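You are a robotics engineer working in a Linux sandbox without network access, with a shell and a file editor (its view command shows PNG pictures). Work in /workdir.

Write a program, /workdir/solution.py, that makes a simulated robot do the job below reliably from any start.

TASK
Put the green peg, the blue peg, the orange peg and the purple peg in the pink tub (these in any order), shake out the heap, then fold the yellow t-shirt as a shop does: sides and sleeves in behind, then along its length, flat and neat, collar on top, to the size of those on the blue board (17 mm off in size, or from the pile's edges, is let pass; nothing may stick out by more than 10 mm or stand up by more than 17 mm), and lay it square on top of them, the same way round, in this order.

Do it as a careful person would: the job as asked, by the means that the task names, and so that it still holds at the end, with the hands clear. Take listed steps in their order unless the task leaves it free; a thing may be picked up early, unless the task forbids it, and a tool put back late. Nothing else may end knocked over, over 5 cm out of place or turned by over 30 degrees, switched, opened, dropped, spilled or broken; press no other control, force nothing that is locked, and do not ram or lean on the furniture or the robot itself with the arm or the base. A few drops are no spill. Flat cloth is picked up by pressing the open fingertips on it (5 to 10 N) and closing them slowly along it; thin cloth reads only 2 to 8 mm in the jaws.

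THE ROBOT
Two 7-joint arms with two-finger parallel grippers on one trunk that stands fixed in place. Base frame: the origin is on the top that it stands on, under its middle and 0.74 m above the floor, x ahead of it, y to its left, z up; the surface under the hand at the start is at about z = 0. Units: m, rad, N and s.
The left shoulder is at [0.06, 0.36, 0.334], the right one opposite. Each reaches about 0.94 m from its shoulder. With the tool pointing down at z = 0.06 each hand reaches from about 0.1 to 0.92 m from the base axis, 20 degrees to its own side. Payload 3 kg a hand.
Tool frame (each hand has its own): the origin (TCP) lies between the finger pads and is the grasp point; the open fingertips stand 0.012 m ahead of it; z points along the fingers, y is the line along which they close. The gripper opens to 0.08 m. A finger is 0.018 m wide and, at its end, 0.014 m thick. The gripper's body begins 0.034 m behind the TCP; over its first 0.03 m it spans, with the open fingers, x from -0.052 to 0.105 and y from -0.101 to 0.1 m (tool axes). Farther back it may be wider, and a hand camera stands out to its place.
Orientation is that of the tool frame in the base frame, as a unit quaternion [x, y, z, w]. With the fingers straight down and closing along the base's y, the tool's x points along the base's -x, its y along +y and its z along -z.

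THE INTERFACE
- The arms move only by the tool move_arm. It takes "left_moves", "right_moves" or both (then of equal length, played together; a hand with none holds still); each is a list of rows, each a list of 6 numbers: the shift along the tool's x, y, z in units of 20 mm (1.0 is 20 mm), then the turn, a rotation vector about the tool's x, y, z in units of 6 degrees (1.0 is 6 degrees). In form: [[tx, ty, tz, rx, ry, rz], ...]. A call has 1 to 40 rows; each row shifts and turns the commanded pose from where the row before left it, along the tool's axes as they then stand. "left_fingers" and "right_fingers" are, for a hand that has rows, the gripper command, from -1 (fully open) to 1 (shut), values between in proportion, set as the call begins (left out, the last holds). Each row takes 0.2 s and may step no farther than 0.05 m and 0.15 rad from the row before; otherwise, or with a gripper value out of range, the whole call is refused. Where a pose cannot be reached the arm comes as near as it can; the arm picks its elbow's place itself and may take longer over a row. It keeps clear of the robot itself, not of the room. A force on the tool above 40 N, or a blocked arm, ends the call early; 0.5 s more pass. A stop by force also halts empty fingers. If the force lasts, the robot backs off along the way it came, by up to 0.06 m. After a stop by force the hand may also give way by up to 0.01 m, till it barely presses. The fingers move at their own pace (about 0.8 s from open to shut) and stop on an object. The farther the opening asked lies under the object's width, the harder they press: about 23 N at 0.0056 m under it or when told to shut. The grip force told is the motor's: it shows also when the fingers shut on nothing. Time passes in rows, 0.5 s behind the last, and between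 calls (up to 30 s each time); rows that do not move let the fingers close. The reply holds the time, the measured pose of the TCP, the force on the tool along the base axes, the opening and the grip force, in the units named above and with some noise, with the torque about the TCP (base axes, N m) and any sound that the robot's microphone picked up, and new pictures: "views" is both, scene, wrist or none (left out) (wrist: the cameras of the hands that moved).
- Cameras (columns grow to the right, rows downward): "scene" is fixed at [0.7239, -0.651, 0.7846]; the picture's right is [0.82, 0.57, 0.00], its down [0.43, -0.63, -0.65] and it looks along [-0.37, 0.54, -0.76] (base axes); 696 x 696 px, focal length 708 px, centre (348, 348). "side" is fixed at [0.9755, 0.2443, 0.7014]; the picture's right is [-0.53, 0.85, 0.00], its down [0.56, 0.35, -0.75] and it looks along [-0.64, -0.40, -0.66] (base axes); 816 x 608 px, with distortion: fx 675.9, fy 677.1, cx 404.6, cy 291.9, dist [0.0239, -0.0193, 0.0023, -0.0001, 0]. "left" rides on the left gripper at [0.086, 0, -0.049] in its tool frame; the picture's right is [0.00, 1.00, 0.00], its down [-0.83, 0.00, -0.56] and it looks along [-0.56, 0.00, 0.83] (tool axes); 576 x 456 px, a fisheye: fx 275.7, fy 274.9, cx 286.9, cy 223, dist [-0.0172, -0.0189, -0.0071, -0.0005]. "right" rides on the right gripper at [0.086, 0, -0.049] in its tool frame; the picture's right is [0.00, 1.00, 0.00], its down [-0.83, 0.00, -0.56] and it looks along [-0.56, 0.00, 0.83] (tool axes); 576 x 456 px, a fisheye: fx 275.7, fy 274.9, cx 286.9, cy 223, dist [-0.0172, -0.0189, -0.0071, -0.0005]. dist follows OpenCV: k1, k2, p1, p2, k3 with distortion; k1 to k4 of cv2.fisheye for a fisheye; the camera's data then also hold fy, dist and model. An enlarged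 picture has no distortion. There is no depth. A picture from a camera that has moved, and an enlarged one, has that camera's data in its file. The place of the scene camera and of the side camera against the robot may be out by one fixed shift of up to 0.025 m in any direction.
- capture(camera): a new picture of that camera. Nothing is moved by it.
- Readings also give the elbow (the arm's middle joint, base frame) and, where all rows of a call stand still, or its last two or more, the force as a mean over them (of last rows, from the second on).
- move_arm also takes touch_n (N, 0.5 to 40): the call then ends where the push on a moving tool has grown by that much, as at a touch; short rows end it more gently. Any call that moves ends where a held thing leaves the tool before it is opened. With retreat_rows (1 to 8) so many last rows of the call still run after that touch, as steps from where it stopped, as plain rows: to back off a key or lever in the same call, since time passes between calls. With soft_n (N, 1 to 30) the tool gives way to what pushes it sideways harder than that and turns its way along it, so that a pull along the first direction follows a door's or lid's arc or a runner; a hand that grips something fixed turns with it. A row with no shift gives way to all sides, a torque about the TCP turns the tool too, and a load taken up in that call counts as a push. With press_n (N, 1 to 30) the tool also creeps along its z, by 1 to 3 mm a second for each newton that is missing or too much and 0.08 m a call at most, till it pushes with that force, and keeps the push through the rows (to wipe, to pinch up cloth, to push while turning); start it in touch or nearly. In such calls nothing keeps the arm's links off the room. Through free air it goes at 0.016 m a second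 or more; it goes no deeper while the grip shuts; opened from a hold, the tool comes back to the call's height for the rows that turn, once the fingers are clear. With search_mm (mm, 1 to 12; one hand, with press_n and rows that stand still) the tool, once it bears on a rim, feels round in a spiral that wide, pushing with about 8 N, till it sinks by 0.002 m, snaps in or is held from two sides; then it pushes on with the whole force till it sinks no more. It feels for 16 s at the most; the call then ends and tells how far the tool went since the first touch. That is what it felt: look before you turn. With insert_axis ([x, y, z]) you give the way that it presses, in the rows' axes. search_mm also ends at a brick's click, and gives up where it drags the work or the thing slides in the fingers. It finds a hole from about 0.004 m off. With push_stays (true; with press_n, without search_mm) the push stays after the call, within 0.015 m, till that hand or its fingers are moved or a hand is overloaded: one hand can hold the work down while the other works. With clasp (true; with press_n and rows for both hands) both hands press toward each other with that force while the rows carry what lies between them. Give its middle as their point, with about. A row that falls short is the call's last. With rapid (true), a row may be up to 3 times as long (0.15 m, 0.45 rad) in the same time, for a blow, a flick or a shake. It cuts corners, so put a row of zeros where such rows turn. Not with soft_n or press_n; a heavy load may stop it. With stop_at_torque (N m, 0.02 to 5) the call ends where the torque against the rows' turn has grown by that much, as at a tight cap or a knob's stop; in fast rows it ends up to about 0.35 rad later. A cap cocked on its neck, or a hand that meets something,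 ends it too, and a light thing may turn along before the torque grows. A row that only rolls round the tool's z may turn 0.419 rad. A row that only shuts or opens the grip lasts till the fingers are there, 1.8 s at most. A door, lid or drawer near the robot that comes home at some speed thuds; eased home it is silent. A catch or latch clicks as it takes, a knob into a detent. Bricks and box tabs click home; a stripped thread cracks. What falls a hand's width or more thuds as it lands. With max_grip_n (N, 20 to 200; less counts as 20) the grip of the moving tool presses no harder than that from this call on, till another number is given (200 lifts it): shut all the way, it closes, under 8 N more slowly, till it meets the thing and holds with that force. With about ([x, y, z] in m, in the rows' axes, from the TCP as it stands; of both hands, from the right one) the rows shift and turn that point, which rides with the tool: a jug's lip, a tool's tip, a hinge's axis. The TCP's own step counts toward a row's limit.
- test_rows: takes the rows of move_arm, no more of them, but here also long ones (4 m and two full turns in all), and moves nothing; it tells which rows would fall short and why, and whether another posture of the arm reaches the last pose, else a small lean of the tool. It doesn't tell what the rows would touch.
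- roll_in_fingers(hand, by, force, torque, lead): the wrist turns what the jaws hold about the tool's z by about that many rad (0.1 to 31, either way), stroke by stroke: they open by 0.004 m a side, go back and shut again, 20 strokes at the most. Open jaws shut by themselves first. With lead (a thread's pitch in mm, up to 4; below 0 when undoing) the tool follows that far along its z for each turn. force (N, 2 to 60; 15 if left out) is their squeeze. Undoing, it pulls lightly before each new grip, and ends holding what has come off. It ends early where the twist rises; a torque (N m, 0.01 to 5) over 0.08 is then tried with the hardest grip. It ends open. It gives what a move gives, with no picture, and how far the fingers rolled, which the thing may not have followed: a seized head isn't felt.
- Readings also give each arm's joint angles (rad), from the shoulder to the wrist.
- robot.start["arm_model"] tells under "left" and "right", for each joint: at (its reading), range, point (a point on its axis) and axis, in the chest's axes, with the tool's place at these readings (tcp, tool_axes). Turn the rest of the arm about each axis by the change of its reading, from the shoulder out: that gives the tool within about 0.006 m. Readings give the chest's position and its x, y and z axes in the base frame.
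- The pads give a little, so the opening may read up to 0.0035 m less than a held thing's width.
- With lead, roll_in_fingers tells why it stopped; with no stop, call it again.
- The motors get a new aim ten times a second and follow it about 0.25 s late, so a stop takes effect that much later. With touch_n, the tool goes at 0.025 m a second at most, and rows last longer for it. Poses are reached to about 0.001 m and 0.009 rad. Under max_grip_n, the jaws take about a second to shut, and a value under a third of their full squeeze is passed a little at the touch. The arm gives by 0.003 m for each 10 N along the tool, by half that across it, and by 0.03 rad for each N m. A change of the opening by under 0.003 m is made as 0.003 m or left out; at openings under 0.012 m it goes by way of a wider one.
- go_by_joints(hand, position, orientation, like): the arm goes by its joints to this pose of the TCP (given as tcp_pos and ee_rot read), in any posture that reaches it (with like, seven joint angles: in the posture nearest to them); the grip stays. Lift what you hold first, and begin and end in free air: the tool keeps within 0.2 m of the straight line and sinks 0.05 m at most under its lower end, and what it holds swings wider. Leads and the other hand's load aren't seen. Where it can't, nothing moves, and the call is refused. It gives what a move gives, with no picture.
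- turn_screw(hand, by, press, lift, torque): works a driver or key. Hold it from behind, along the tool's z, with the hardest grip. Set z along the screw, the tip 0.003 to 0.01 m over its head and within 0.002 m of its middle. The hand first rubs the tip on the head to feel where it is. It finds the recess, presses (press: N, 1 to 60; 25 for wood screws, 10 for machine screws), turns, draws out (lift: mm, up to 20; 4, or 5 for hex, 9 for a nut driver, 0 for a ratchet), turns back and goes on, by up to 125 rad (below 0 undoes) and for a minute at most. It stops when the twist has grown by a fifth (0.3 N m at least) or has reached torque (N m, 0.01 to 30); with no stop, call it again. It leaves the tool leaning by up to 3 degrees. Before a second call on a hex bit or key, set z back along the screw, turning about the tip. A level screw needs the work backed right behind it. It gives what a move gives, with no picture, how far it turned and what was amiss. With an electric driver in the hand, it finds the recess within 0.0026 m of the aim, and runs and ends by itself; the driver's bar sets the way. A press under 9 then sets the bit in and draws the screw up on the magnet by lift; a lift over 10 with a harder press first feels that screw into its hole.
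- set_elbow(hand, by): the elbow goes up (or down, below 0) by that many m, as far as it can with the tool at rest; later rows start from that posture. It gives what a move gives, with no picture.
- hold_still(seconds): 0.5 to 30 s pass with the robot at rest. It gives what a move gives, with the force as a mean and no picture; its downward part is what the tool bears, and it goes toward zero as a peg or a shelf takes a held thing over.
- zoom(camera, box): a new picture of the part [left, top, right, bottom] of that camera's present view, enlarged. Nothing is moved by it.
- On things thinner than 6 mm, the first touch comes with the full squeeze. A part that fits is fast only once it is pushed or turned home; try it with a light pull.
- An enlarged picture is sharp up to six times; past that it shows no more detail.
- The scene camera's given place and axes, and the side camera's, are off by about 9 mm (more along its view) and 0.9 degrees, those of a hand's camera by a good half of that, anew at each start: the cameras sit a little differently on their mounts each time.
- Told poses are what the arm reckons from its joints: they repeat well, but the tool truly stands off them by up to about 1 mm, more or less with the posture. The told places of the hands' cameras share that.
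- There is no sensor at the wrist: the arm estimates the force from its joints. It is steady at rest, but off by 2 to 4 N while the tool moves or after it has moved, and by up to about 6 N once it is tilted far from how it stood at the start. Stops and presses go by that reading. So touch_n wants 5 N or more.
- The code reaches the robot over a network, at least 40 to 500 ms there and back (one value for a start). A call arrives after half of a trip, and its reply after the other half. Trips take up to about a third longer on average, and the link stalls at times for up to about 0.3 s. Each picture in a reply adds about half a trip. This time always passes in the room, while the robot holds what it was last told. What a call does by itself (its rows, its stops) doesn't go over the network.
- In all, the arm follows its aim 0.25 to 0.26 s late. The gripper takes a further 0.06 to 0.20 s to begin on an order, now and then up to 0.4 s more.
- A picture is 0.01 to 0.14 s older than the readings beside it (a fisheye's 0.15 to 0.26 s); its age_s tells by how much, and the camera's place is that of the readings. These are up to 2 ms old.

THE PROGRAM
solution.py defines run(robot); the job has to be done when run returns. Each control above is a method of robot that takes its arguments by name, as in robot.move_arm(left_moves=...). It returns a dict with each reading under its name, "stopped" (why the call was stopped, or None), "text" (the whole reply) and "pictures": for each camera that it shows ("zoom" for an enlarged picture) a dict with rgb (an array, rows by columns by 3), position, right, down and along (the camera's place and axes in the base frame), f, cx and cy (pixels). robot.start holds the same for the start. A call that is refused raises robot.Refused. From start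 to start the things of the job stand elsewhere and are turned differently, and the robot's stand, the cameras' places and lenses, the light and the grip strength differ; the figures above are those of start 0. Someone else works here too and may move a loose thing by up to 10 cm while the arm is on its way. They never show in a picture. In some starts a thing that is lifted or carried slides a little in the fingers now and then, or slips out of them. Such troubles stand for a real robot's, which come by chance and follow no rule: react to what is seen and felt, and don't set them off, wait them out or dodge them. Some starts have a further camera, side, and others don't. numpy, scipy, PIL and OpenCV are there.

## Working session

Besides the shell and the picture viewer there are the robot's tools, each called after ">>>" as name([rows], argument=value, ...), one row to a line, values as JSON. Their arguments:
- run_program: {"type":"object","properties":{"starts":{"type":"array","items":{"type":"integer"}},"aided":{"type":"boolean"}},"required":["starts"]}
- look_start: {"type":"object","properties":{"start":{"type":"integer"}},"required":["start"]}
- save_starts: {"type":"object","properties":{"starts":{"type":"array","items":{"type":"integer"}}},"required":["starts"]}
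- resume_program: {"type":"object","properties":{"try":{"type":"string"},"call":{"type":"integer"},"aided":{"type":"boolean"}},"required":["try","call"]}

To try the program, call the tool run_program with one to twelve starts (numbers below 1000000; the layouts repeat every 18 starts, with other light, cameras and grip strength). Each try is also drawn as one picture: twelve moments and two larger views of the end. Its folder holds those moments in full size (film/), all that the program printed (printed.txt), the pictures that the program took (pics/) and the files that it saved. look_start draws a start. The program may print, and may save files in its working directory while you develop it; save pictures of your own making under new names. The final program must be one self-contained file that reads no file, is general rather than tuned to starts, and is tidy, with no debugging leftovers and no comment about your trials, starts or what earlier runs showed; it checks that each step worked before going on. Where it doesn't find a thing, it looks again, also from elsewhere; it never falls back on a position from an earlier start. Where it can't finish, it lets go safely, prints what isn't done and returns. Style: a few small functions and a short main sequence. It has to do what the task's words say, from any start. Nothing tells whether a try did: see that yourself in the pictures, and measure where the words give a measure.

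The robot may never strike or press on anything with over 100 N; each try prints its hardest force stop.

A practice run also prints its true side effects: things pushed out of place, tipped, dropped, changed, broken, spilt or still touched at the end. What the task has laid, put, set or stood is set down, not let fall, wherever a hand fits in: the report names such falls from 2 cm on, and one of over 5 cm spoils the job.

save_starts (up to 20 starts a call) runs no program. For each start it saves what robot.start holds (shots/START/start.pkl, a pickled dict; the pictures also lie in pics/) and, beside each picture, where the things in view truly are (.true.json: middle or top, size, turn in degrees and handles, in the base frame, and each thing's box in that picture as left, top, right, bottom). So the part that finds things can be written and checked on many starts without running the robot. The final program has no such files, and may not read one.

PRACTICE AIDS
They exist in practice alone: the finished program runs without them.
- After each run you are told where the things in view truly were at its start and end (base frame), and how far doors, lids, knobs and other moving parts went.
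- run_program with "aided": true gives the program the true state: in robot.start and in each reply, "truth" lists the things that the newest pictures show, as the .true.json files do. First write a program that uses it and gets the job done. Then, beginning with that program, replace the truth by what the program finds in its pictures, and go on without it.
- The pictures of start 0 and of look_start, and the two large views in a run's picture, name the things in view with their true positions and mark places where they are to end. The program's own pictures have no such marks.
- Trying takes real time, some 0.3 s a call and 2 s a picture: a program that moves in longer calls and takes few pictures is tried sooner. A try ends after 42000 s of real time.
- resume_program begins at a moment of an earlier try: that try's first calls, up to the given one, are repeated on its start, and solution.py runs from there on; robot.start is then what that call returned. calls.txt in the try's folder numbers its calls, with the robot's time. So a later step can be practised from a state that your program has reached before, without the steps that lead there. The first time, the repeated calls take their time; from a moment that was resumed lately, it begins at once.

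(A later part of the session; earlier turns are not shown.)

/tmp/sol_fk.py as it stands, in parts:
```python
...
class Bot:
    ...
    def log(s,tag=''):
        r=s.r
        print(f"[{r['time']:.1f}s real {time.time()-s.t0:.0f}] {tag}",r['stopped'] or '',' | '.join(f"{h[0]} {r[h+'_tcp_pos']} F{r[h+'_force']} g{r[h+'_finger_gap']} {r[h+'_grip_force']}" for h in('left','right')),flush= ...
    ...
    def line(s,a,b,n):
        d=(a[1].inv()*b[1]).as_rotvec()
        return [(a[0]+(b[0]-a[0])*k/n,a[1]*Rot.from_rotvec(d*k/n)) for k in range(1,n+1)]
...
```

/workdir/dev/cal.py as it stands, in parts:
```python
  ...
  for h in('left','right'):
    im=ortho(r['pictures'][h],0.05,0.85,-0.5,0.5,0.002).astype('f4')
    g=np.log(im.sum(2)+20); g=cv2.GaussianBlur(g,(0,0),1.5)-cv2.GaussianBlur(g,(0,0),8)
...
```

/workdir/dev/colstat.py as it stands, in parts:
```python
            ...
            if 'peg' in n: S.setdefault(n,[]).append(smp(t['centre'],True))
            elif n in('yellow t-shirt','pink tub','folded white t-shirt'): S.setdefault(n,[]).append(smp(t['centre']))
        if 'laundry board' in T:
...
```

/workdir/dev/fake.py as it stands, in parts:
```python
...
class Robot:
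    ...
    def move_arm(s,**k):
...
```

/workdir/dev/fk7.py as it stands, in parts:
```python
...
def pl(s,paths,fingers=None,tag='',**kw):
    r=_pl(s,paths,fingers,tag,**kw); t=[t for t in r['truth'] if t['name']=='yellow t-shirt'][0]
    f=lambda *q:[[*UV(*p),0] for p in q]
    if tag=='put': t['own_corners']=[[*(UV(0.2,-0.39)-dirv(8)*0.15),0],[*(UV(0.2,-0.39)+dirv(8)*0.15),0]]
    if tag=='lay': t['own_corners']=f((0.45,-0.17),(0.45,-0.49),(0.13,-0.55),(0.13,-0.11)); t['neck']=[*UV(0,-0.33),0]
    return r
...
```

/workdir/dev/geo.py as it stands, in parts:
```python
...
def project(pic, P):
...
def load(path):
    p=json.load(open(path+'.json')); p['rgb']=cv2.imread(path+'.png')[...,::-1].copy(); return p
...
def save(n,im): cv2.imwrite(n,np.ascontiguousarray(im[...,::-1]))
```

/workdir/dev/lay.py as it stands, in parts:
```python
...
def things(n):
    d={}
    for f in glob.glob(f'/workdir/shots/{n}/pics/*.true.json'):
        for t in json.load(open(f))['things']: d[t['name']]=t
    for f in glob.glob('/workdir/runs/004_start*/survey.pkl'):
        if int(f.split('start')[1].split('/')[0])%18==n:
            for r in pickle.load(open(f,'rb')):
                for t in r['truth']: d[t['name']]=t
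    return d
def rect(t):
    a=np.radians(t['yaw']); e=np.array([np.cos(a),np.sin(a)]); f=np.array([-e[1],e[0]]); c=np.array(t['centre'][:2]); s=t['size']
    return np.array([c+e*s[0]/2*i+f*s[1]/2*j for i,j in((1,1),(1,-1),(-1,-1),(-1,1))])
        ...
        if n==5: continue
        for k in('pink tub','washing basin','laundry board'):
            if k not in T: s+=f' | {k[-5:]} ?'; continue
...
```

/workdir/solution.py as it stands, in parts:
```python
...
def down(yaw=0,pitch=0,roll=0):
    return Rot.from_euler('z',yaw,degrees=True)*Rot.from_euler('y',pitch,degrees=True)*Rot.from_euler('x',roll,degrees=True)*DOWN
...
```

View /workdir/dev/v/a.jpg

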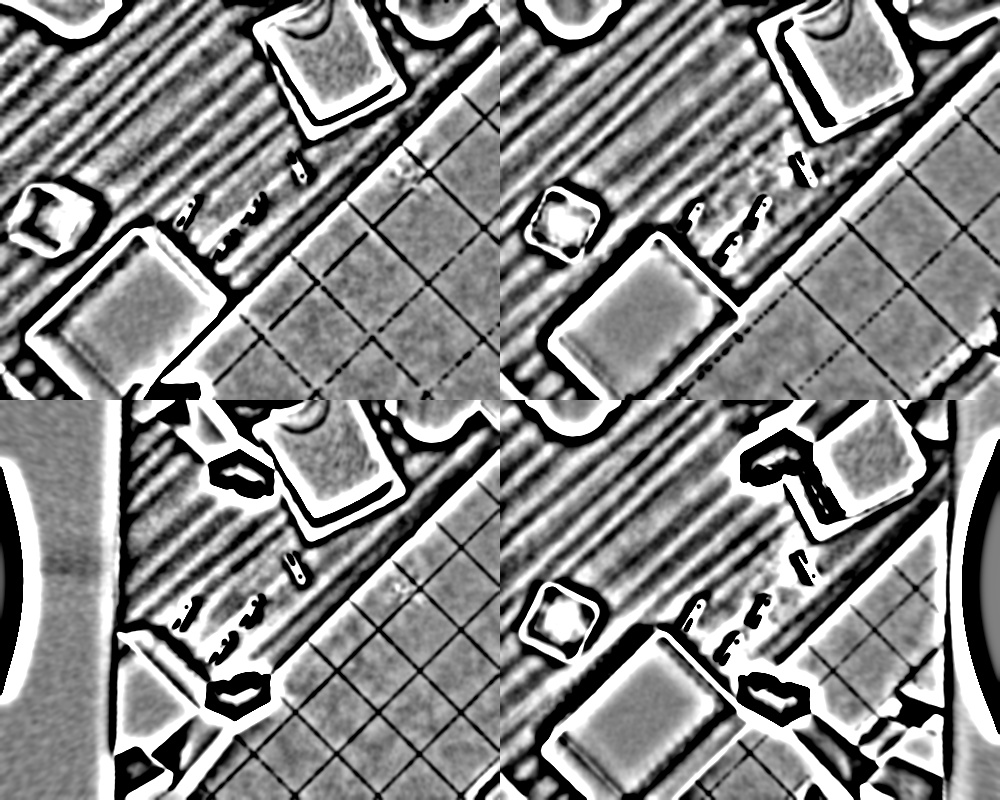

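```bash
cd /workdir; cat > dev/chroma.py <<'E'
import sys,pickle,numpy as np,cv2,glob
sys.path.insert(0,'dev'); from geo import *; from lay import things,rect
cols={'green peg':(0,200,0),'blue peg':(0,0,255),'orange peg':(255,128,0),'purple peg':(160,0,255),'pink tub':(255,100,180),'yellow t-shirt':(230,230,0),'laundry board':(0,200,255),'folded white t-shirt':(255,255,255),'washing basin':(128,128,128),'table':(150,90,40)}
out=[]
for mode in (0,1):
  im=np.zeros((700,700,3),'u1')
  for f in glob.glob('runs/004_start*/survey.pkl'):
    n=int(f.split('start')[1].split('/')[0])%18; T=things(n)
    for r in pickle.load(open(f,'rb')):
      for h in('left','right'):
        p=r['pictures'][h]; L=np.log(cv2.GaussianBlur(p['rgb'].astype('f4'),(0,0),0.7)+8); ab=np.dstack([L[...,0]-L[...,1],L[...,1]-L[...,2]])
        rng=np.random.default_rng(0)
        def samp(P):
            u,v=project(p,P); ok=(u>5)&(u<570)&(v>5)&(v<290); return ab[v[ok].astype(int),u[ok].astype(int)]
        tb=samp(np.c_[rng.uniform(.2,.45,200),rng.uniform(-.25,0.0,200),np.zeros(200)]) if n!=5 else samp(np.c_[rng.uniform(.25,.45,200),rng.uniform(0,.3,200),np.zeros(200)])
        if len(tb)<20: continue
        t0=np.median(tb,0)-[.3,.35] if mode else 0
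        for k,c in cols.items():
            if k=='table': s=tb
            elif k not in T: continue
            elif 'peg' in k:
                q=np.array(T[k]['centre']); P=q+np.c_[rng.uniform(-.05,.05,(3000,2)),np.zeros(3000)]; s=samp(P)
                if not len(s): continue
                ref={'g':(-.7,.5),'b':(-.5,-.6),'o':(.8,1),'p':(.45,-.7)}[k[0]]; d=(s-[.3,.35])@(np.array(ref)-[.3,.35]); s=s[np.argsort(-d)[:200:10]]
            elif k=='laundry board':
                q=rect(T[k]); s=samp(np.c_[q*0.95+q.mean(0)*.05,[.008]*4])
            else: s=samp(np.array(T[k]['centre'])+np.c_[rng.uniform(-.04,.04,(30,2)),np.zeros(30)])
            for a,b in s-t0: cv2.circle(im,(int(350+a*250),int(400-b*250)),1,c,-1)
  for t in np.arange(-1,1.6,.5):
    cv2.line(im,(int(350+t*250),0),(int(350+t*250),700),(60,60,60)); cv2.line(im,(0,int(400-t*250)),(700,int(400-t*250)),(60,60,60))
    cv2.putText(im,str(t),(int(350+t*250),690),0,.4,(255,255,255)); cv2.putText(im,str(t),(0,int(400-t*250)),0,.4,(255,255,255))
  out.append(im)
save('dev/v/a.jpg',np.hstack(out))
E
python3 dev/chroma.py
```

```text
(no output)
```

View /workdir/dev/v/a.jpg

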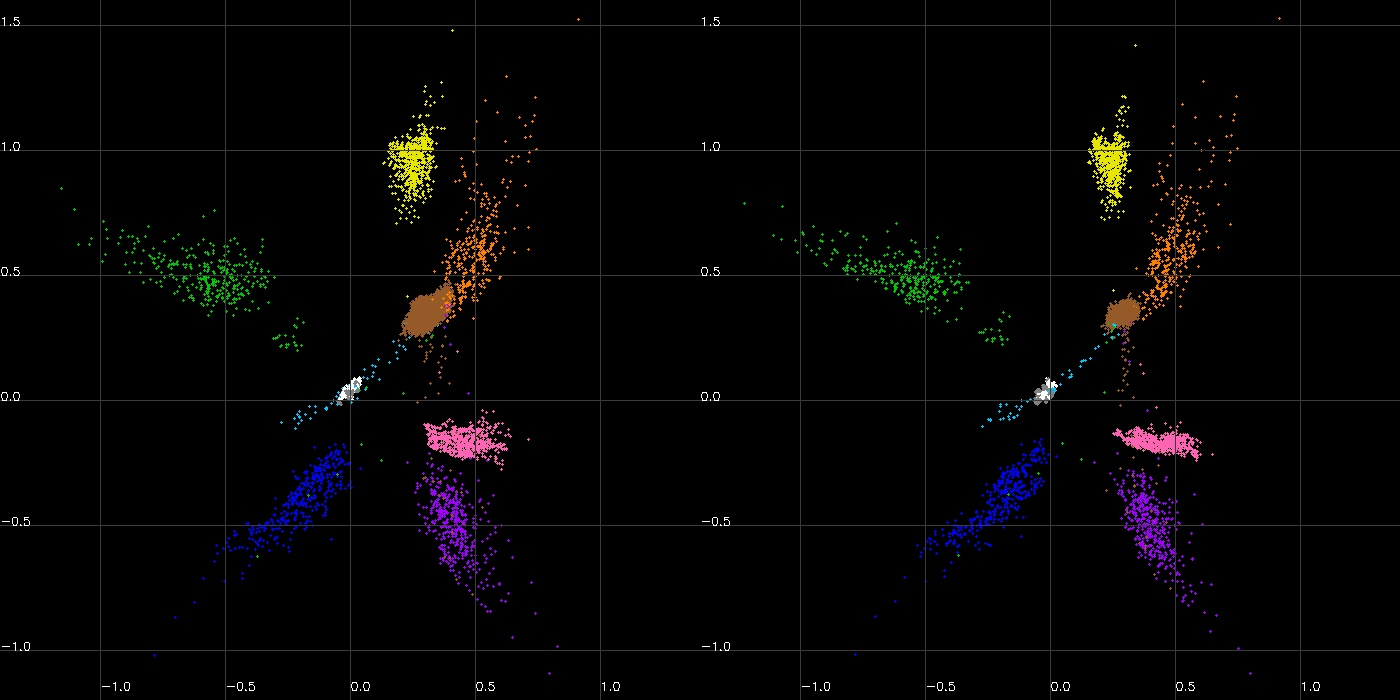

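```bash
mkdir -p /workdir/src; cd /workdir; cat > src/p1_core.py <<'E'
"""Put four pegs in a tub, shake out a t-shirt, fold it and lay it on a pile.

A pose is [x, y, z, yaw, pitch, roll] (m, degrees). With no pitch or roll the fingers point down and close along
yaw + 90, and the hand's camera looks toward yaw; a positive pitch raises the camera's side.
"""
import itertools

import cv2
import numpy as np
from scipy import ndimage
from scipy.optimize import least_squares
from scipy.spatial.transform import Rotation

HANDS = ("left", "right")
SHOULDER = {"left": np.array([0.06, 0.36, 0.334]), "right": np.array([0.06, -0.36, 0.334])}
WRIST_MIDDLE = {"left": -47, "right": 45}  # yaw, from the arm's bearing, in the middle of the last joint's range
PARK = {"left": np.array([0.36, 0.52, 0.32, -45, 0, 0]), "right": np.array([0.36, -0.58, 0.32, 30, 0, 0])}
DOWN = Rotation.from_quat([0, 1, 0, 0])
LENS = np.array([0.086, 0, -0.049])
TRAVEL_Z = 0.15
# Spheres (x, y, z, radius; tool frame) that enclose a gripper and its wrist.
HAND_SPHERES = np.array([[0, y, -0.066, 0.04] for y in (-0.07, -0.025, 0.025, 0.07)]
                        + [[0, 0, z, 0.055] for z in (-0.13, -0.19, -0.25)]
                        + [[0, y, -0.01, 0.025] for y in (-0.025, 0.025)]
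                        + [[0.08, 0, -0.06, 0.035], [-0.028, 0, -0.055, 0.03]])
# Points on the underside of a gripper's body and camera.
UNDERSIDE = np.array([[x, y, -0.034] for x in (-0.022, 0.022) for y in np.linspace(-0.101, 0.101, 11)]
                     + [[x, y, -0.06] for x in (-0.032, 0.032) for y in np.linspace(-0.101, 0.101, 5)]
                     + [[x, y, -0.034] for x in (-0.052, 0.05, 0.08, 0.105) for y in (-0.022, 0.022)])


class Trouble(Exception):
    """A step did not go as planned."""


# ---------------------------------------------------------------- geometry

def heading(degrees):
    return np.stack([np.cos(np.radians(degrees)), np.sin(np.radians(degrees))], -1)


def bearing(vector):
    return np.degrees(np.arctan2(vector[..., 1], vector[..., 0]))


def wrap(degrees):
    return (degrees + 180) % 360 - 180


def norm(vectors):
    return np.linalg.norm(vectors, axis=-1)


def unit(vectors):
    return vectors / (norm(vectors)[..., None] + 1e-12)


def pose_at(xy, z, yaw=0.0, pitch=0.0, roll=0.0):
    return np.array([xy[0], xy[1], z, yaw, pitch, roll], float)


def raised(pose, z):
    return pose_at(pose, z, *pose[3:])


def rotation(poses):
    return Rotation.from_euler("ZYX", poses[..., 3:], degrees=True) * DOWN


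def on_tool(poses, points):
    """Base coordinates of points that ride with the tool, for each pose."""
    return poses[:, None, :3] + np.einsum("nij,kj->nki", rotation(poses).as_matrix(), points)


def wrist_turn(hand, poses):
    """How far the last joint stands from the middle of its range."""
    return poses[..., 3] - bearing(poses[..., :2] - SHOULDER[hand][:2]) - WRIST_MIDDLE[hand]


def unwound(hand, pose):
    """The same pose with its yaw counted within the last joint's range."""
    turn = wrist_turn(hand, pose)
    return pose + [0, 0, 0, wrap(turn) - turn, 0, 0]


def wrists(hand, poses):
    """The wrist's centre, from the shoulder."""
    axis = rotation(poses).as_matrix()[..., 2]
    flange = poses[:, :3] - 0.207 * axis - SHOULDER[hand]
    out = flange * [1, 1, 0]
    return flange - 0.088 * unit(out - axis * np.sum(out * axis, 1, keepdims=True))


def reach_margin(hand, poses):
    """About how many metres the poses lie inside what the arm reaches."""
    stretch = norm(wrists(hand, poses))
    return np.min([stretch - 0.215, 0.69 - stretch, (152 - abs(wrist_turn(hand, poses))) / 500], 0)


def arm_spheres(hand, poses):
    """Centres and radii of spheres round the hand and the forearm, with the elbow up."""
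    wrist = wrists(hand, poses)
    along = np.clip((norm(wrist) ** 2 - 0.047) / (2 * norm(wrist)), -0.32, 0.32)[:, None]
    up = unit([0, 0, 1] - unit(wrist) * unit(wrist)[:, 2:])
    elbow = unit(wrist) * along + up * np.sqrt(0.327 ** 2 - along ** 2)
    forearm = SHOULDER[hand] + wrist[:, None] + np.linspace(0, 1, 5)[:, None] * (elbow - wrist)[:, None]
    return (np.concatenate([on_tool(poses, HAND_SPHERES[:, :3]), forearm], 1),
            np.concatenate([HAND_SPHERES[:, 3], [0.075] * 5]))


def arms_apart(paths):
    """The least distance between the two arms along paths of equal length."""
    (left, left_radii), (right, right_radii) = (arm_spheres(hand, paths[hand]) for hand in HANDS)
    return (norm(left[:, :, None] - right[:, None]) - left_radii[:, None] - right_radii).min()


def interpolate(waypoints, step=0.048, turn=0.145):
    """Rows for each hand from its first waypoint through the others, the hands keeping time."""
    rows = {hand: [] for hand in waypoints}
    for legs in zip(*(zip(way[:-1], way[1:]) for way in waypoints.values())):
        need = max(max(norm(b[:3] - a[:3]) / step, np.radians(np.hypot(*(b - a)[4:]) + abs(b[3] - a[3])) / turn)
                   for a, b in legs)
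        for hand, (a, b) in zip(waypoints, legs):
            rows[hand] += list(np.linspace(a, b, max(1, int(np.ceil(need))) + 1)[1:])
    return {hand: np.array(path) for hand, path in rows.items()}


def swing(hand, start, end):
    """Waypoints through free air: up, round the shoulder, and down."""
    a, b = (np.r_[norm(p[:2] - SHOULDER[hand][:2]), bearing(p[:2] - SHOULDER[hand][:2]), max(p[2], TRAVEL_Z), p[3:]]
            for p in (start, end))
    arc = [pose_at(SHOULDER[hand][:2] + p[0] * heading(p[1]), *p[2:]) for p in np.linspace(a, b, 3)]
    return [start] + arc + [end]


def camera_at(hand, position, yaw, pitch=22):
    """The pose that puts the hand's camera at a position."""
    pose = pose_at(position, position[2], yaw, pitch)
    pose[:3] -= rotation(pose).apply(LENS)
    return unwound(hand, pose)


# ---------------------------------------------------------------- moving

class Arms:
    """The robot's two arms; every move is checked before and after."""

    def __init__(self, robot):
        self.robot, self.state = robot, robot.start

    def pose(self, hand):
        angles = (Rotation.from_quat(self.state[hand + "_ee_rot"]) * DOWN.inv()).as_euler("ZYX", degrees=True)
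        return unwound(hand, np.r_[self.state[hand + "_tcp_pos"], angles])

    def opening(self, hand):
        return self.state[hand + "_finger_gap"]

    def clear(self, paths):
        """Whether the arms stay apart, or at least come no closer than they are."""
        count = len(next(iter(paths.values())))
        now = {hand: self.pose(hand)[None] for hand in HANDS}
        both = {hand: paths.get(hand, now[hand].repeat(count, 0)) for hand in HANDS}
        return arms_apart(both) > min(0.02, arms_apart(now) - 0.003)

    def play(self, paths, opening=None, views="none", **options):
        """Run rows of poses; raise Trouble where the arms don't get there."""
        if not self.clear(paths):
            raise Trouble("the arms would meet")
        count = len(next(iter(paths.values())))
        for first in range(0, count, 40):
            call = dict(options, views=views if first + 40 >= count else "none")
            for hand, path in paths.items():
                poses = np.vstack([self.pose(hand), path[first:first + 40]])
                turns = rotation(poses)
                shifts = turns[:-1].inv().apply(np.diff(poses[:, :3], axis=0)) / 0.02
                call[hand + "_moves"] = np.c_[shifts, (turns[:-1].inv() * turns[1:]).as_rotvec(True) / 6].tolist()
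                if opening is not None:
                    call[hand + "_fingers"] = float(np.clip(1 - opening / 0.04, -1, 1))
            try:
                self.state = self.robot.move_arm(**call)
            except self.robot.Refused as refusal:
                raise Trouble(f"a move was refused: {refusal}")
            miss = max(norm(self.pose(hand)[:3] - path[:first + 40][-1, :3]) for hand, path in paths.items())
            if "touch_n" not in options and (self.state["stopped"] or miss > 0.012):
                raise Trouble(f"a move fell short: {self.state['stopped'] or 'out of reach'}")

    def follow(self, waypoints, step=0.048, **options):
        self.play(interpolate({hand: [self.pose(hand), *way] for hand, way in waypoints.items()}, step), **options)

    def travel(self, goals, **options):
        """Take empty hands through free air, together or else one after the other."""
        ways = {hand: swing(hand, self.pose(hand), goal) for hand, goal in goals.items()}
        for waits in [None, *ways]:
            timed = {hand: way if waits is None else [way[0]] * 4 + way if hand == waits else way + [way[-1]] * 4
                     for hand, way in ways.items()}
            timed = {hand: way + [way[-1]] for hand, way in timed.items()}
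            paths = interpolate(timed)
            if self.clear(paths):
                return self.play(paths, **options)
        if all(goal is PARK[hand] for hand, goal in goals.items()):
            raise Trouble("the arms are in each other's way")
        self.travel(PARK)
        self.follow({hand: swing(hand, self.pose(hand), goal) + [goal] for hand, goal in goals.items()}, **options)
E
cat > dev/e8.py <<'E'
import pickle,os
VIEWS=[{"left":((0.36,0.22,0.70),0,18),"right":((0.36,-0.30,0.70),0,18)},
       {"left":((0.62,0.12,0.42),-180,20),"right":((0.46,-0.50,0.42),90,18)},
       {"left":((0.44,0.40,0.45),-90,12),"right":((0.66,-0.16,0.42),180,20)},
       {"left":((0.42,0.52,0.5),20,22),"right":((0.46,0.0,0.36),30,15)},
       {"left":((0.46,0.02,0.36),-30,15),"right":((0.33,-0.46,0.45),-20,22)}]
def run(robot):
    arms=Arms(robot); S=[]
    for v in VIEWS:
        arms.travel({h:camera_at(h,*a) for h,a in v.items()},views='wrist'); S.append(arms.state)
    pickle.dump(S,open('survey.pkl','wb'))
E
cat src/p1_core.py dev/e8.py > solution.py; python3 - <<'E'
exec(open('/workdir/solution.py').read())
for v in VIEWS:
    p={h:camera_at(h,*a)[None] for h,a in v.items()}
    print([(p[h][0].round(2).tolist(),reach_margin(h,p[h]).round(3)) for h in p],arms_apart(p).round(3))
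print([reach_margin(h,PARK[h][None]) for h in HANDS])
UV=lambda u,v:np.array([u-v,u+v])/2**.5
for w,pit,u in((0.2,0,.04),(0.16,0,.42),(0.16,0,.04),(0.13,0,.42),(0.13,-15,.42),(0.11,-20,.42),(.2,10,.42),(.16,10,.42)):
    print(w,pit,u,arms_apart({'left':pose_at(UV(u,-.33+w/2),.06,-45,pit)[None],'right':pose_at(UV(u,-.33-w/2),.06,135,pit)[None]}).round(3))
for th in(180,195,210):
    M=UV(.22,-.36);d=heading(th); print(th,arms_apart({'left':pose_at(M+d*.14,.04,th+180)[None],'right':pose_at(M-d*.14,.04,th)[None]}).round(3))
E
for n in 0 5; do python3 dev/fake.py $n; done
```

```text
[([0.43, 0.22, 0.63, 0.0, 18.0, 0.0], array([0.056])), ([0.43, -0.3, 0.63, -0.0, 18.0, 0.0], array([0.065]))] 0.3
[([0.56, 0.12, 0.34, -180.0, 20.0, 0.0], array([0.09])), ([0.46, -0.43, 0.35, 90.0, 18.0, 0.0], array([0.161]))] 0.353
[([0.44, 0.33, 0.38, -90.0, 12.0, 0.0], array([0.179])), ([0.6, -0.16, 0.34, 180.0, 20.0, 0.0], array([0.075]))] 0.329
[([0.48, 0.54, 0.42, 20.0, 22.0, 0.0], array([0.141])), ([0.52, 0.04, 0.29, 30.0, 15.0, 0.0], array([0.088]))] 0.321
[([0.52, -0.02, 0.29, -30.0, 15.0, 0.0], array([0.1])), ([0.39, -0.48, 0.37, -20.0, 22.0, 0.0], array([0.215]))] 0.275
[array([0.10241613]), array([0.12839076])]
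0.2 0 0.04 0.048
0.16 0 0.42 0.039
0.16 0 0.04 0.019
0.13 0 0.42 0.014
0.13 -15 0.42 0.044
0.11 -20 0.42 0.035
0.2 10 0.42 0.003
0.16 10 0.42 -0.037
180 0.04
195 0.018
210 0.002
```

>>> run_program(starts=[108,109,110,111,112,113,114,115,116,117,119,120], aided=true)

```text
start 108: the program ran to its end; ended at 23 s after 5 calls; force stops 0; side effects: none; picture: runs/010_start108/film.png
truly, at the start (base frame, m): green peg middle [0.622, 0.008, 0.009], turned 157.0 degrees; tub top [0.553, -0.319, 0.004], turned 114.0 degrees; blue peg middle [0.556, 0.096, 0.009], turned 135.0 degrees; orange peg middle [0.479, 0.177, 0.009], turned 149.0 degrees; purple peg middle [0.545, -0.037, 0.009], turned -84.0 degrees; yellow t-shirt middle [0.464, -0.528, 0.032], its own corners (two of the hem, then the upper outer ends) [[0.522, -0.473, 0.001], [0.471, -0.526, 0.001], [0.362, -0.484, 0.001], [0.555, -0.551, 0.001]], the middle of its top edge [0.385, -0.565, 0.005], 21% lying open; pink tub middle [0.553, -0.319, 0.028], turned 114.0 degrees; washing basin middle [0.765, -0.215, 0.03], turned 133.0 degrees
truly, at the end (base frame, m): green peg middle [0.622, 0.008, 0.009], turned 157.0 degrees; tub top [0.553, -0.319, 0.004], turned 114.0 degrees; blue peg middle [0.556, 0.096, 0.009], turned 135.0 degrees; orange peg middle [0.479, 0.177, 0.009], turned 149.0 degrees; purple peg middle [0.545, -0.037, 0.009], turned -84.0 degrees; yellow t-shirt middle [0.464, -0.528, 0.032], its own corners (two of the hem, then the upper outer ends) [[0.522, -0.473, 0.001], [0.471, -0.526, 0.001], [0.362, -0.484, 0.001], [0.555, -0.551, 0.001]], the middle of its top edge [0.385, -0.565, 0.005], 21% lying open; pink tub middle [0.553, -0.319, 0.028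], turned 114.0 degrees; washing basin middle [0.765, -0.215, 0.03], turned 133.0 degrees

start 109: the program ran to its end; ended at 23 s after 5 calls; force stops 0; side effects: none; picture: runs/010_start109/film.png
truly, at the start (base frame, m): green peg middle [0.619, 0.007, 0.009], turned 138.0 degrees; tub top [0.568, -0.321, 0.004], turned 136.0 degrees; blue peg middle [0.549, 0.101, 0.009], turned 73.0 degrees; orange peg middle [0.454, 0.172, 0.009], turned 146.0 degrees; purple peg middle [0.484, -0.02, 0.009], turned 153.0 degrees; yellow t-shirt middle [0.485, -0.524, 0.032], its own corners (two of the hem, then the upper outer ends) [[0.552, -0.481, 0.001], [0.492, -0.523, 0.001], [0.394, -0.46, 0.001], [0.57, -0.565, 0.001]], the middle of its top edge [0.4, -0.544, 0.005], 21% lying open; pink tub middle [0.568, -0.321, 0.028], turned 136.0 degrees; washing basin middle [0.732, -0.226, 0.03], turned 135.0 degrees
truly, at the end (base frame, m): green peg middle [0.619, 0.007, 0.009], turned 138.0 degrees; tub top [0.568, -0.321, 0.004], turned 136.0 degrees; blue peg middle [0.549, 0.101, 0.009], turned 73.0 degrees; orange peg middle [0.454, 0.172, 0.009], turned 146.0 degrees; purple peg middle [0.484, -0.02, 0.009], turned 153.0 degrees; yellow t-shirt middle [0.485, -0.524, 0.032], its own corners (two of the hem, then the upper outer ends) [[0.552, -0.481, 0.001], [0.492, -0.523, 0.001], [0.394, -0.46, 0.001], [0.57, -0.565, 0.001]], the middle of its top edge [0.4, -0.544, 0.005], 21% lying open; washing basin middle [0.732, -0.226, 0.03], turned 135.0 degrees; pink tub middle [0.568, -0.321, 0.028], turned 136.0 degrees

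start 110: the program ran to its end; ended at 26 s after 5 calls; force stops 0; side effects: none; picture: runs/010_start110/film.png
truly, at the start (base frame, m): green peg middle [0.625, 0.03, 0.009], turned 109.0 degrees; tub top [0.584, -0.331, 0.004], turned 142.0 degrees; blue peg middle [0.423, -0.004, 0.009], turned -14.0 degrees; orange peg middle [0.475, 0.162, 0.009], turned 157.0 degrees; purple peg middle [0.534, -0.005, 0.009], turned 109.0 degrees; yellow t-shirt middle [0.521, -0.531, 0.032], its own corners (two of the hem, then the upper outer ends) [[0.567, -0.466, 0.001], [0.527, -0.528, 0.001], [0.412, -0.508, 0.001], [0.615, -0.536, 0.001]], the middle of its top edge [0.45, -0.583, 0.005], 20% lying open; pink tub middle [0.584, -0.331, 0.028], turned 142.0 degrees; washing basin middle [0.795, -0.237, 0.03], turned 134.0 degrees
truly, at the end (base frame, m): green peg middle [0.625, 0.03, 0.009], turned 109.0 degrees; tub top [0.584, -0.331, 0.004], turned 142.0 degrees; blue peg middle [0.423, -0.004, 0.009], turned -14.0 degrees; orange peg middle [0.475, 0.162, 0.009], turned 157.0 degrees; purple peg middle [0.534, -0.005, 0.009], turned 109.0 degrees; yellow t-shirt middle [0.521, -0.531, 0.032], its own corners (two of the hem, then the upper outer ends) [[0.567, -0.466, 0.001], [0.527, -0.528, 0.001], [0.412, -0.508, 0.001], [0.615, -0.536, 0.001]], the middle of its top edge [0.45, -0.583, 0.005], 20% lying open; pink tub middle [0.584, -0.331, 0.028], turned 142.0 degrees; folded white t-shirt middle [0.23, 0.206, 0.039], turned 126.0 degrees; washing basin middle [0.795, -0.237, 0.03], turned 134.0 degrees

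start 111: the program ran to its end; ended at 23 s after 5 calls; force stops 0; side effects: none; picture: runs/010_start111/film.png
truly, at the start (base frame, m): green peg middle [0.543, -0.052, 0.009], turned 146.0 degrees; tub top [0.489, -0.373, 0.004], turned 153.0 degrees; blue peg middle [0.47, 0.006, 0.009], turned 152.0 degrees; orange peg middle [0.388, 0.094, 0.009], turned 28.0 degrees; purple peg middle [0.477, -0.124, 0.009], turned 151.0 degrees; yellow t-shirt middle [0.453, -0.627, 0.032], its own corners (two of the hem, then the upper outer ends) [[0.504, -0.566, 0.001], [0.46, -0.625, 0.001], [0.347, -0.595, 0.001], [0.546, -0.64, 0.001]], the middle of its top edge [0.378, -0.672, 0.005], 21% lying open; washing basin middle [0.679, -0.221, 0.03], turned 135.0 degrees; pink tub middle [0.489, -0.373, 0.028], turned 153.0 degrees
truly, at the end (base frame, m): green peg middle [0.543, -0.052, 0.009], turned 146.0 degrees; tub top [0.489, -0.373, 0.004], turned 153.0 degrees; blue peg middle [0.47, 0.006, 0.009], turned 152.0 degrees; orange peg middle [0.388, 0.094, 0.009], turned 28.0 degrees; purple peg middle [0.477, -0.124, 0.009], turned 151.0 degrees; yellow t-shirt middle [0.453, -0.627, 0.032], its own corners (two of the hem, then the upper outer ends) [[0.504, -0.566, 0.001], [0.46, -0.625, 0.001], [0.347, -0.595, 0.001], [0.546, -0.64, 0.001]], the middle of its top edge [0.378, -0.672, 0.005], 21% lying open; washing basin middle [0.679, -0.221, 0.03], turned 135.0 degrees; pink tub middle [0.489, -0.373, 0.028], turned 153.0 degrees

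start 112: the program ran to its end; ended at 23 s after 5 calls; force stops 0; side effects: none; picture: runs/010_start112/film.png
truly, at the start (base frame, m): green peg middle [0.561, -0.073, 0.009], turned 160.0 degrees; tub top [0.527, -0.421, 0.004], turned 135.0 degrees; blue peg middle [0.469, 0.011, 0.009], turned 123.0 degrees; orange peg middle [0.413, 0.098, 0.009], turned 134.0 degrees; purple peg middle [0.42, -0.09, 0.009], turned 149.0 degrees; yellow t-shirt middle [0.427, -0.616, 0.032], its own corners (two of the hem, then the upper outer ends) [[0.479, -0.556, 0.001], [0.434, -0.613, 0.001], [0.321, -0.582, 0.001], [0.521, -0.63, 0.001]], the middle of its top edge [0.352, -0.66, 0.005], 21% lying open; pink tub middle [0.527, -0.421, 0.028], turned 135.0 degrees
truly, at the end (base frame, m): green peg middle [0.561, -0.073, 0.009], turned 160.0 degrees; tub top [0.527, -0.421, 0.004], turned 135.0 degrees; blue peg middle [0.469, 0.011, 0.009], turned 123.0 degrees; orange peg middle [0.413, 0.098, 0.009], turned 134.0 degrees; purple peg middle [0.42, -0.09, 0.009], turned 149.0 degrees; yellow t-shirt middle [0.427, -0.616, 0.032], its own corners (two of the hem, then the upper outer ends) [[0.479, -0.556, 0.001], [0.434, -0.613, 0.001], [0.321, -0.582, 0.001], [0.521, -0.63, 0.001]], the middle of its top edge [0.352, -0.66, 0.005], 21% lying open; pink tub middle [0.527, -0.421, 0.028], turned 135.0 degrees; washing basin middle [0.687, -0.283, 0.03], turned 141.0 degrees

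start 113: the program ran to its end; ended at 22 s after 5 calls; force stops 0; side effects: none; picture: runs/010_start113/film.png
truly, at the start (base frame, m): green peg middle [0.662, 0.051, 0.009], turned -7.0 degrees; tub top [0.366, -0.13, 0.004], turned 103.0 degrees; blue peg middle [0.653, 0.136, 0.009], turned 80.0 degrees; orange peg middle [0.647, 0.281, 0.009], turned 115.0 degrees; purple peg middle [0.489, 0.083, 0.009], turned 91.0 degrees; yellow t-shirt middle [0.194, -0.167, 0.032], its own corners (two of the hem, then the upper outer ends) [[0.274, -0.163, 0.001], [0.201, -0.17, 0.001], [0.144, -0.068, 0.001], [0.25, -0.244, 0.001]], the middle of its top edge [0.11, -0.145, 0.005], 21% lying open; washing basin middle [0.584, -0.163, 0.03], turned 97.0 degrees; pink tub middle [0.366, -0.13, 0.028], turned 103.0 degrees
truly, at the end (base frame, m): green peg middle [0.662, 0.051, 0.009], turned -7.0 degrees; tub top [0.366, -0.13, 0.004], turned 103.0 degrees; blue peg middle [0.653, 0.136, 0.009], turned 80.0 degrees; orange peg middle [0.647, 0.281, 0.009], turned 115.0 degrees; purple peg middle [0.489, 0.083, 0.009], turned 91.0 degrees; yellow t-shirt middle [0.194, -0.167, 0.032], its own corners (two of the hem, then the upper outer ends) [[0.274, -0.163, 0.001], [0.201, -0.17, 0.001], [0.144, -0.068, 0.001], [0.25, -0.244, 0.001]], the middle of its top edge [0.11, -0.145, 0.005], 21% lying open; washing basin middle [0.584, -0.163, 0.03], turned 97.0 degrees; pink tub middle [0.366, -0.13, 0.028], turned 103.0 degrees

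start 114: the program ran to its end; ended at 24 s after 5 calls; force stops 0; side effects: none; picture: runs/010_start114/film.png
truly, at the start (base frame, m): green peg middle [0.616, 0.001, 0.009], turned -47.0 degrees; tub top [0.553, -0.306, 0.004], turned 157.0 degrees; blue peg middle [0.559, 0.077, 0.009], turned 140.0 degrees; orange peg middle [0.482, 0.179, 0.009], turned 121.0 degrees; purple peg middle [0.516, -0.062, 0.009], turned -93.0 degrees; yellow t-shirt middle [0.525, -0.53, 0.032], its own corners (two of the hem, then the upper outer ends) [[0.579, -0.472, 0.001], [0.532, -0.528, 0.001], [0.421, -0.493, 0.001], [0.618, -0.548, 0.001]], the middle of its top edge [0.448, -0.572, 0.005], 21% lying open; pink tub middle [0.553, -0.306, 0.028], turned 157.0 degrees; washing basin middle [0.736, -0.202, 0.03], turned 133.0 degrees
truly, at the end (base frame, m): green peg middle [0.616, 0.001, 0.009], turned -47.0 degrees; tub top [0.553, -0.306, 0.004], turned 157.0 degrees; blue peg middle [0.559, 0.077, 0.009], turned 140.0 degrees; orange peg middle [0.482, 0.179, 0.009], turned 121.0 degrees; purple peg middle [0.516, -0.062, 0.009], turned -93.0 degrees; yellow t-shirt middle [0.525, -0.53, 0.032], its own corners (two of the hem, then the upper outer ends) [[0.579, -0.472, 0.001], [0.532, -0.528, 0.001], [0.421, -0.493, 0.001], [0.618, -0.548, 0.001]], the middle of its top edge [0.448, -0.572, 0.005], 21% lying open; washing basin middle [0.736, -0.202, 0.03], turned 133.0 degrees; pink tub middle [0.553, -0.306, 0.028], turned 157.0 degrees; folded white t-shirt middle [0.264, 0.242, 0.039], turned 138.0 degrees

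start 115: the program ran to its end; ended at 23 s after 5 calls; force stops 0; side effects: none; picture: runs/010_start115/film.png
truly, at the start (base frame, m): green peg middle [0.62, 0.026, 0.009], turned 127.0 degrees; tub top [0.55, -0.322, 0.004], turned 112.0 degrees; blue peg middle [0.553, 0.105, 0.009], turned 122.0 degrees; orange peg middle [0.452, 0.165, 0.009], turned 126.0 degrees; purple peg middle [0.519, -0.095, 0.009], turned -120.0 degrees; yellow t-shirt middle [0.499, -0.512, 0.032], its own corners (two of the hem, then the upper outer ends) [[0.555, -0.455, 0.001], [0.507, -0.51, 0.001], [0.396, -0.473, 0.001], [0.592, -0.531, 0.001]], the middle of its top edge [0.422, -0.553, 0.005], 20% lying open; pink tub middle [0.55, -0.322, 0.028], turned 112.0 degrees; folded white t-shirt middle [0.266, 0.24, 0.039], turned 133.0 degrees; folded red t-shirt middle [0.268, 0.241, 0.018], turned 131.0 degrees; laundry board middle [0.27, 0.24, 0.004], turned 132.0 degrees
truly, at the end (base frame, m): green peg middle [0.62, 0.026, 0.009], turned 127.0 degrees; tub top [0.55, -0.322, 0.004], turned 112.0 degrees; blue peg middle [0.553, 0.105, 0.009], turned 122.0 degrees; orange peg middle [0.452, 0.165, 0.009], turned 126.0 degrees; purple peg middle [0.519, -0.095, 0.009], turned -120.0 degrees; yellow t-shirt middle [0.499, -0.512, 0.032], its own corners (two of the hem, then the upper outer ends) [[0.555, -0.455, 0.001], [0.507, -0.51, 0.001], [0.396, -0.473, 0.001], [0.592, -0.531, 0.001]], the middle of its top edge [0.422, -0.553, 0.005], 20% lying open; pink tub middle [0.55, -0.322, 0.028], turned 112.0 degrees; folded white t-shirt middle [0.266, 0.24, 0.039], turned 133.0 degrees; folded red t-shirt middle [0.268, 0.241, 0.018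], turned 131.0 degrees

start 116: the program ran to its end; ended at 23 s after 5 calls; force stops 0; side effects: none; picture: runs/010_start116/film.png
truly, at the start (base frame, m): green peg middle [0.554, -0.034, 0.009], turned 163.0 degrees; tub top [0.528, -0.419, 0.004], turned 135.0 degrees; blue peg middle [0.456, 0.02, 0.009], turned 153.0 degrees; orange peg middle [0.405, 0.092, 0.009], turned -16.0 degrees; purple peg middle [0.406, -0.145, 0.009], turned 0.0 degrees; yellow t-shirt middle [0.464, -0.606, 0.032], its own corners (two of the hem, then the upper outer ends) [[0.518, -0.548, 0.001], [0.471, -0.604, 0.001], [0.359, -0.569, 0.001], [0.557, -0.623, 0.001]], the middle of its top edge [0.387, -0.648, 0.005], 21% lying open; pink tub middle [0.528, -0.419, 0.028], turned 135.0 degrees; washing basin middle [0.732, -0.313, 0.03], turned 135.0 degrees
truly, at the end (base frame, m): green peg middle [0.554, -0.034, 0.009], turned 163.0 degrees; tub top [0.528, -0.419, 0.004], turned 135.0 degrees; blue peg middle [0.456, 0.02, 0.009], turned 153.0 degrees; orange peg middle [0.405, 0.092, 0.009], turned -16.0 degrees; purple peg middle [0.406, -0.145, 0.009], turned 0.0 degrees; yellow t-shirt middle [0.464, -0.606, 0.032], its own corners (two of the hem, then the upper outer ends) [[0.518, -0.548, 0.001], [0.471, -0.604, 0.001], [0.359, -0.569, 0.001], [0.557, -0.623, 0.001]], the middle of its top edge [0.387, -0.648, 0.005], 21% lying open; pink tub middle [0.528, -0.419, 0.028], turned 135.0 degrees

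start 117: the program ran to its end; ended at 23 s after 5 calls; force stops 0; side effects: none; picture: runs/010_start117/film.png
truly, at the start (base frame, m): green peg middle [0.625, 0.013, 0.009], turned 131.0 degrees; tub top [0.568, -0.315, 0.004], turned 124.0 degrees; blue peg middle [0.534, 0.085, 0.009], turned 171.0 degrees; orange peg middle [0.48, 0.149, 0.009], turned 146.0 degrees; purple peg middle [0.496, -0.135, 0.009], turned 49.0 degrees; yellow t-shirt middle [0.499, -0.551, 0.032], its own corners (two of the hem, then the upper outer ends) [[0.536, -0.481, 0.001], [0.505, -0.548, 0.001], [0.388, -0.543, 0.001], [0.593, -0.544, 0.001]], the middle of its top edge [0.436, -0.612, 0.005], 21% lying open; pink tub middle [0.568, -0.315, 0.028], turned 124.0 degrees; washing basin middle [0.729, -0.18, 0.03], turned 139.0 degrees
truly, at the end (base frame, m): green peg middle [0.625, 0.013, 0.009], turned 131.0 degrees; tub top [0.568, -0.315, 0.004], turned 124.0 degrees; blue peg middle [0.534, 0.085, 0.009], turned 171.0 degrees; orange peg middle [0.48, 0.149, 0.009], turned 146.0 degrees; purple peg middle [0.496, -0.135, 0.009], turned 49.0 degrees; yellow t-shirt middle [0.499, -0.551, 0.032], its own corners (two of the hem, then the upper outer ends) [[0.536, -0.481, 0.001], [0.505, -0.548, 0.001], [0.388, -0.543, 0.001], [0.593, -0.544, 0.001]], the middle of its top edge [0.436, -0.612, 0.005], 21% lying open; washing basin middle [0.729, -0.18, 0.03], turned 139.0 degrees; pink tub middle [0.568, -0.315, 0.028], turned 124.0 degrees

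start 119: the program ran to its end; ended at 22 s after 5 calls; force stops 0; side effects: none; picture: runs/010_start119/film.png
truly, at the start (base frame, m): green peg middle [0.618, 0.0, 0.009], turned 135.0 degrees; tub top [0.564, -0.328, 0.004], turned 144.0 degrees; blue peg middle [0.539, 0.123, 0.009], turned 24.0 degrees; orange peg middle [0.481, -0.003, 0.009], turned -164.0 degrees; purple peg middle [0.523, -0.102, 0.009], turned 113.0 degrees; yellow t-shirt middle [0.49, -0.533, 0.032], its own corners (two of the hem, then the upper outer ends) [[0.514, -0.458, 0.001], [0.495, -0.528, 0.001], [0.38, -0.545, 0.001], [0.581, -0.509, 0.001]], the middle of its top edge [0.439, -0.604, 0.005], 21% lying open; pink tub middle [0.564, -0.328, 0.028], turned 144.0 degrees; washing basin middle [0.726, -0.218, 0.03], turned 136.0 degrees; folded white t-shirt middle [0.214, 0.203, 0.039], turned 161.0 degrees; folded red t-shirt middle [0.216, 0.206, 0.018], turned 158.0 degrees
truly, at the end (base frame, m): green peg middle [0.618, 0.0, 0.009], turned 135.0 degrees; tub top [0.564, -0.328, 0.004], turned 144.0 degrees; blue peg middle [0.539, 0.123, 0.009], turned 24.0 degrees; orange peg middle [0.481, -0.003, 0.009], turned -164.0 degrees; purple peg middle [0.523, -0.102, 0.009], turned 113.0 degrees; yellow t-shirt middle [0.49, -0.533, 0.032], its own corners (two of the hem, then the upper outer ends) [[0.514, -0.458, 0.001], [0.495, -0.528, 0.001], [0.38, -0.545, 0.001], [0.581, -0.509, 0.001]], the middle of its top edge [0.439, -0.604, 0.005], 21% lying open; washing basin middle [0.726, -0.218, 0.03], turned 136.0 degrees; pink tub middle [0.564, -0.328, 0.028], turned 144.0 degrees

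start 120: the program ran to its end; ended at 23 s after 5 calls; force stops 0; side effects: none; picture: runs/010_start120/film.png
truly, at the start (base frame, m): green peg middle [0.612, 0.007, 0.009], turned 130.0 degrees; tub top [0.595, -0.343, 0.004], turned 138.0 degrees; blue peg middle [0.549, 0.079, 0.009], turned 134.0 degrees; orange peg middle [0.504, 0.159, 0.009], turned 116.0 degrees; purple peg middle [0.48, -0.018, 0.009], turned 150.0 degrees; yellow t-shirt middle [0.51, -0.508, 0.032], its own corners (two of the hem, then the upper outer ends) [[0.561, -0.447, 0.001], [0.517, -0.505, 0.001], [0.404, -0.475, 0.001], [0.604, -0.52, 0.001]], the middle of its top edge [0.436, -0.553, 0.005], 21% lying open; pink tub middle [0.595, -0.343, 0.028], turned 138.0 degrees; washing basin middle [0.737, -0.17, 0.03], turned 144.0 degrees
truly, at the end (base frame, m): green peg middle [0.612, 0.007, 0.009], turned 130.0 degrees; tub top [0.595, -0.343, 0.004], turned 138.0 degrees; blue peg middle [0.549, 0.079, 0.009], turned 134.0 degrees; orange peg middle [0.504, 0.159, 0.009], turned 116.0 degrees; purple peg middle [0.48, -0.018, 0.009], turned 150.0 degrees; yellow t-shirt middle [0.51, -0.508, 0.032], its own corners (two of the hem, then the upper outer ends) [[0.561, -0.447, 0.001], [0.517, -0.505, 0.001], [0.404, -0.475, 0.001], [0.604, -0.52, 0.001]], the middle of its top edge [0.436, -0.553, 0.005], 21% lying open; washing basin middle [0.737, -0.17, 0.03], turned 144.0 degrees; pink tub middle [0.595, -0.343, 0.028], turned 138.0 degrees; folded white t-shirt middle [0.232, 0.199, 0.039], turned 133.0 degrees; folded red t-shirt middle [0.234, 0.2, 0.018], turned 130.0 degrees
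```

```bash
cd /workdir
python3 - <<'E'
import pickle,numpy as np,cv2
S=pickle.load(open('runs/010_start111/survey.pkl','rb'))
for r in S: print(r['left_joint angles'],r['left_elbow'],'|',r['right_joint angles'],r['right_elbow'])
rows=[]
for f in('111','113'):
  S=pickle.load(open(f'runs/010_start{f}/survey.pkl','rb'))
  for h in('left','right'): rows.append(np.hstack([cv2.resize(r['pictures'][h]['rgb'][:380,20:556],None,fx=.62,fy=.62,interpolation=cv2.INTER_AREA) for r in S]))
cv2.imwrite('dev/v/a.jpg',np.vstack(rows)[...,::-1])
E
```

```text
[0.49, -0.183, -0.157, 1.461, 0.091, 2.157, 0.377] [0.086, 0.361, 0.6603] | [-0.079, -0.237, 0.168, 1.511, 0.075, 2.18, 0.113] [0.0662, -0.347, 0.6601]
[0.799, -0.138, -0.312, 2.283, -0.321, 0.707, -2.438] [0.102, 0.3531, 0.658] | [0.079, -0.454, -0.124, 2.506, -0.412, 1.112, -1.408] [-0.004, -0.3749, 0.654]
[0.466, -0.548, -0.243, 2.456, -0.34, 1.286, -1.206] [-0.0171, 0.4211, 0.6449] | [0.485, -0.086, -0.103, 2.239, -0.22, 0.667, -2.616] [0.1129, -0.342, 0.656]
[0.031, -0.08, -0.414, 1.876, -0.044, 1.723, -0.024] [0.1111, 0.3921, 0.6548] | [0.688, 0.375, 0.007, 1.623, 0.049, 1.407, 0.155] [0.2081, -0.2369, 0.5979]
[0.606, 0.332, 0.073, 1.689, 0.017, 1.384, 0.152] [0.2049, 0.252, 0.6059] | [0.157, -0.442, -0.447, 2.327, -0.136, 1.6, 0.159] [-0.0009, -0.4061, 0.6519]
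```

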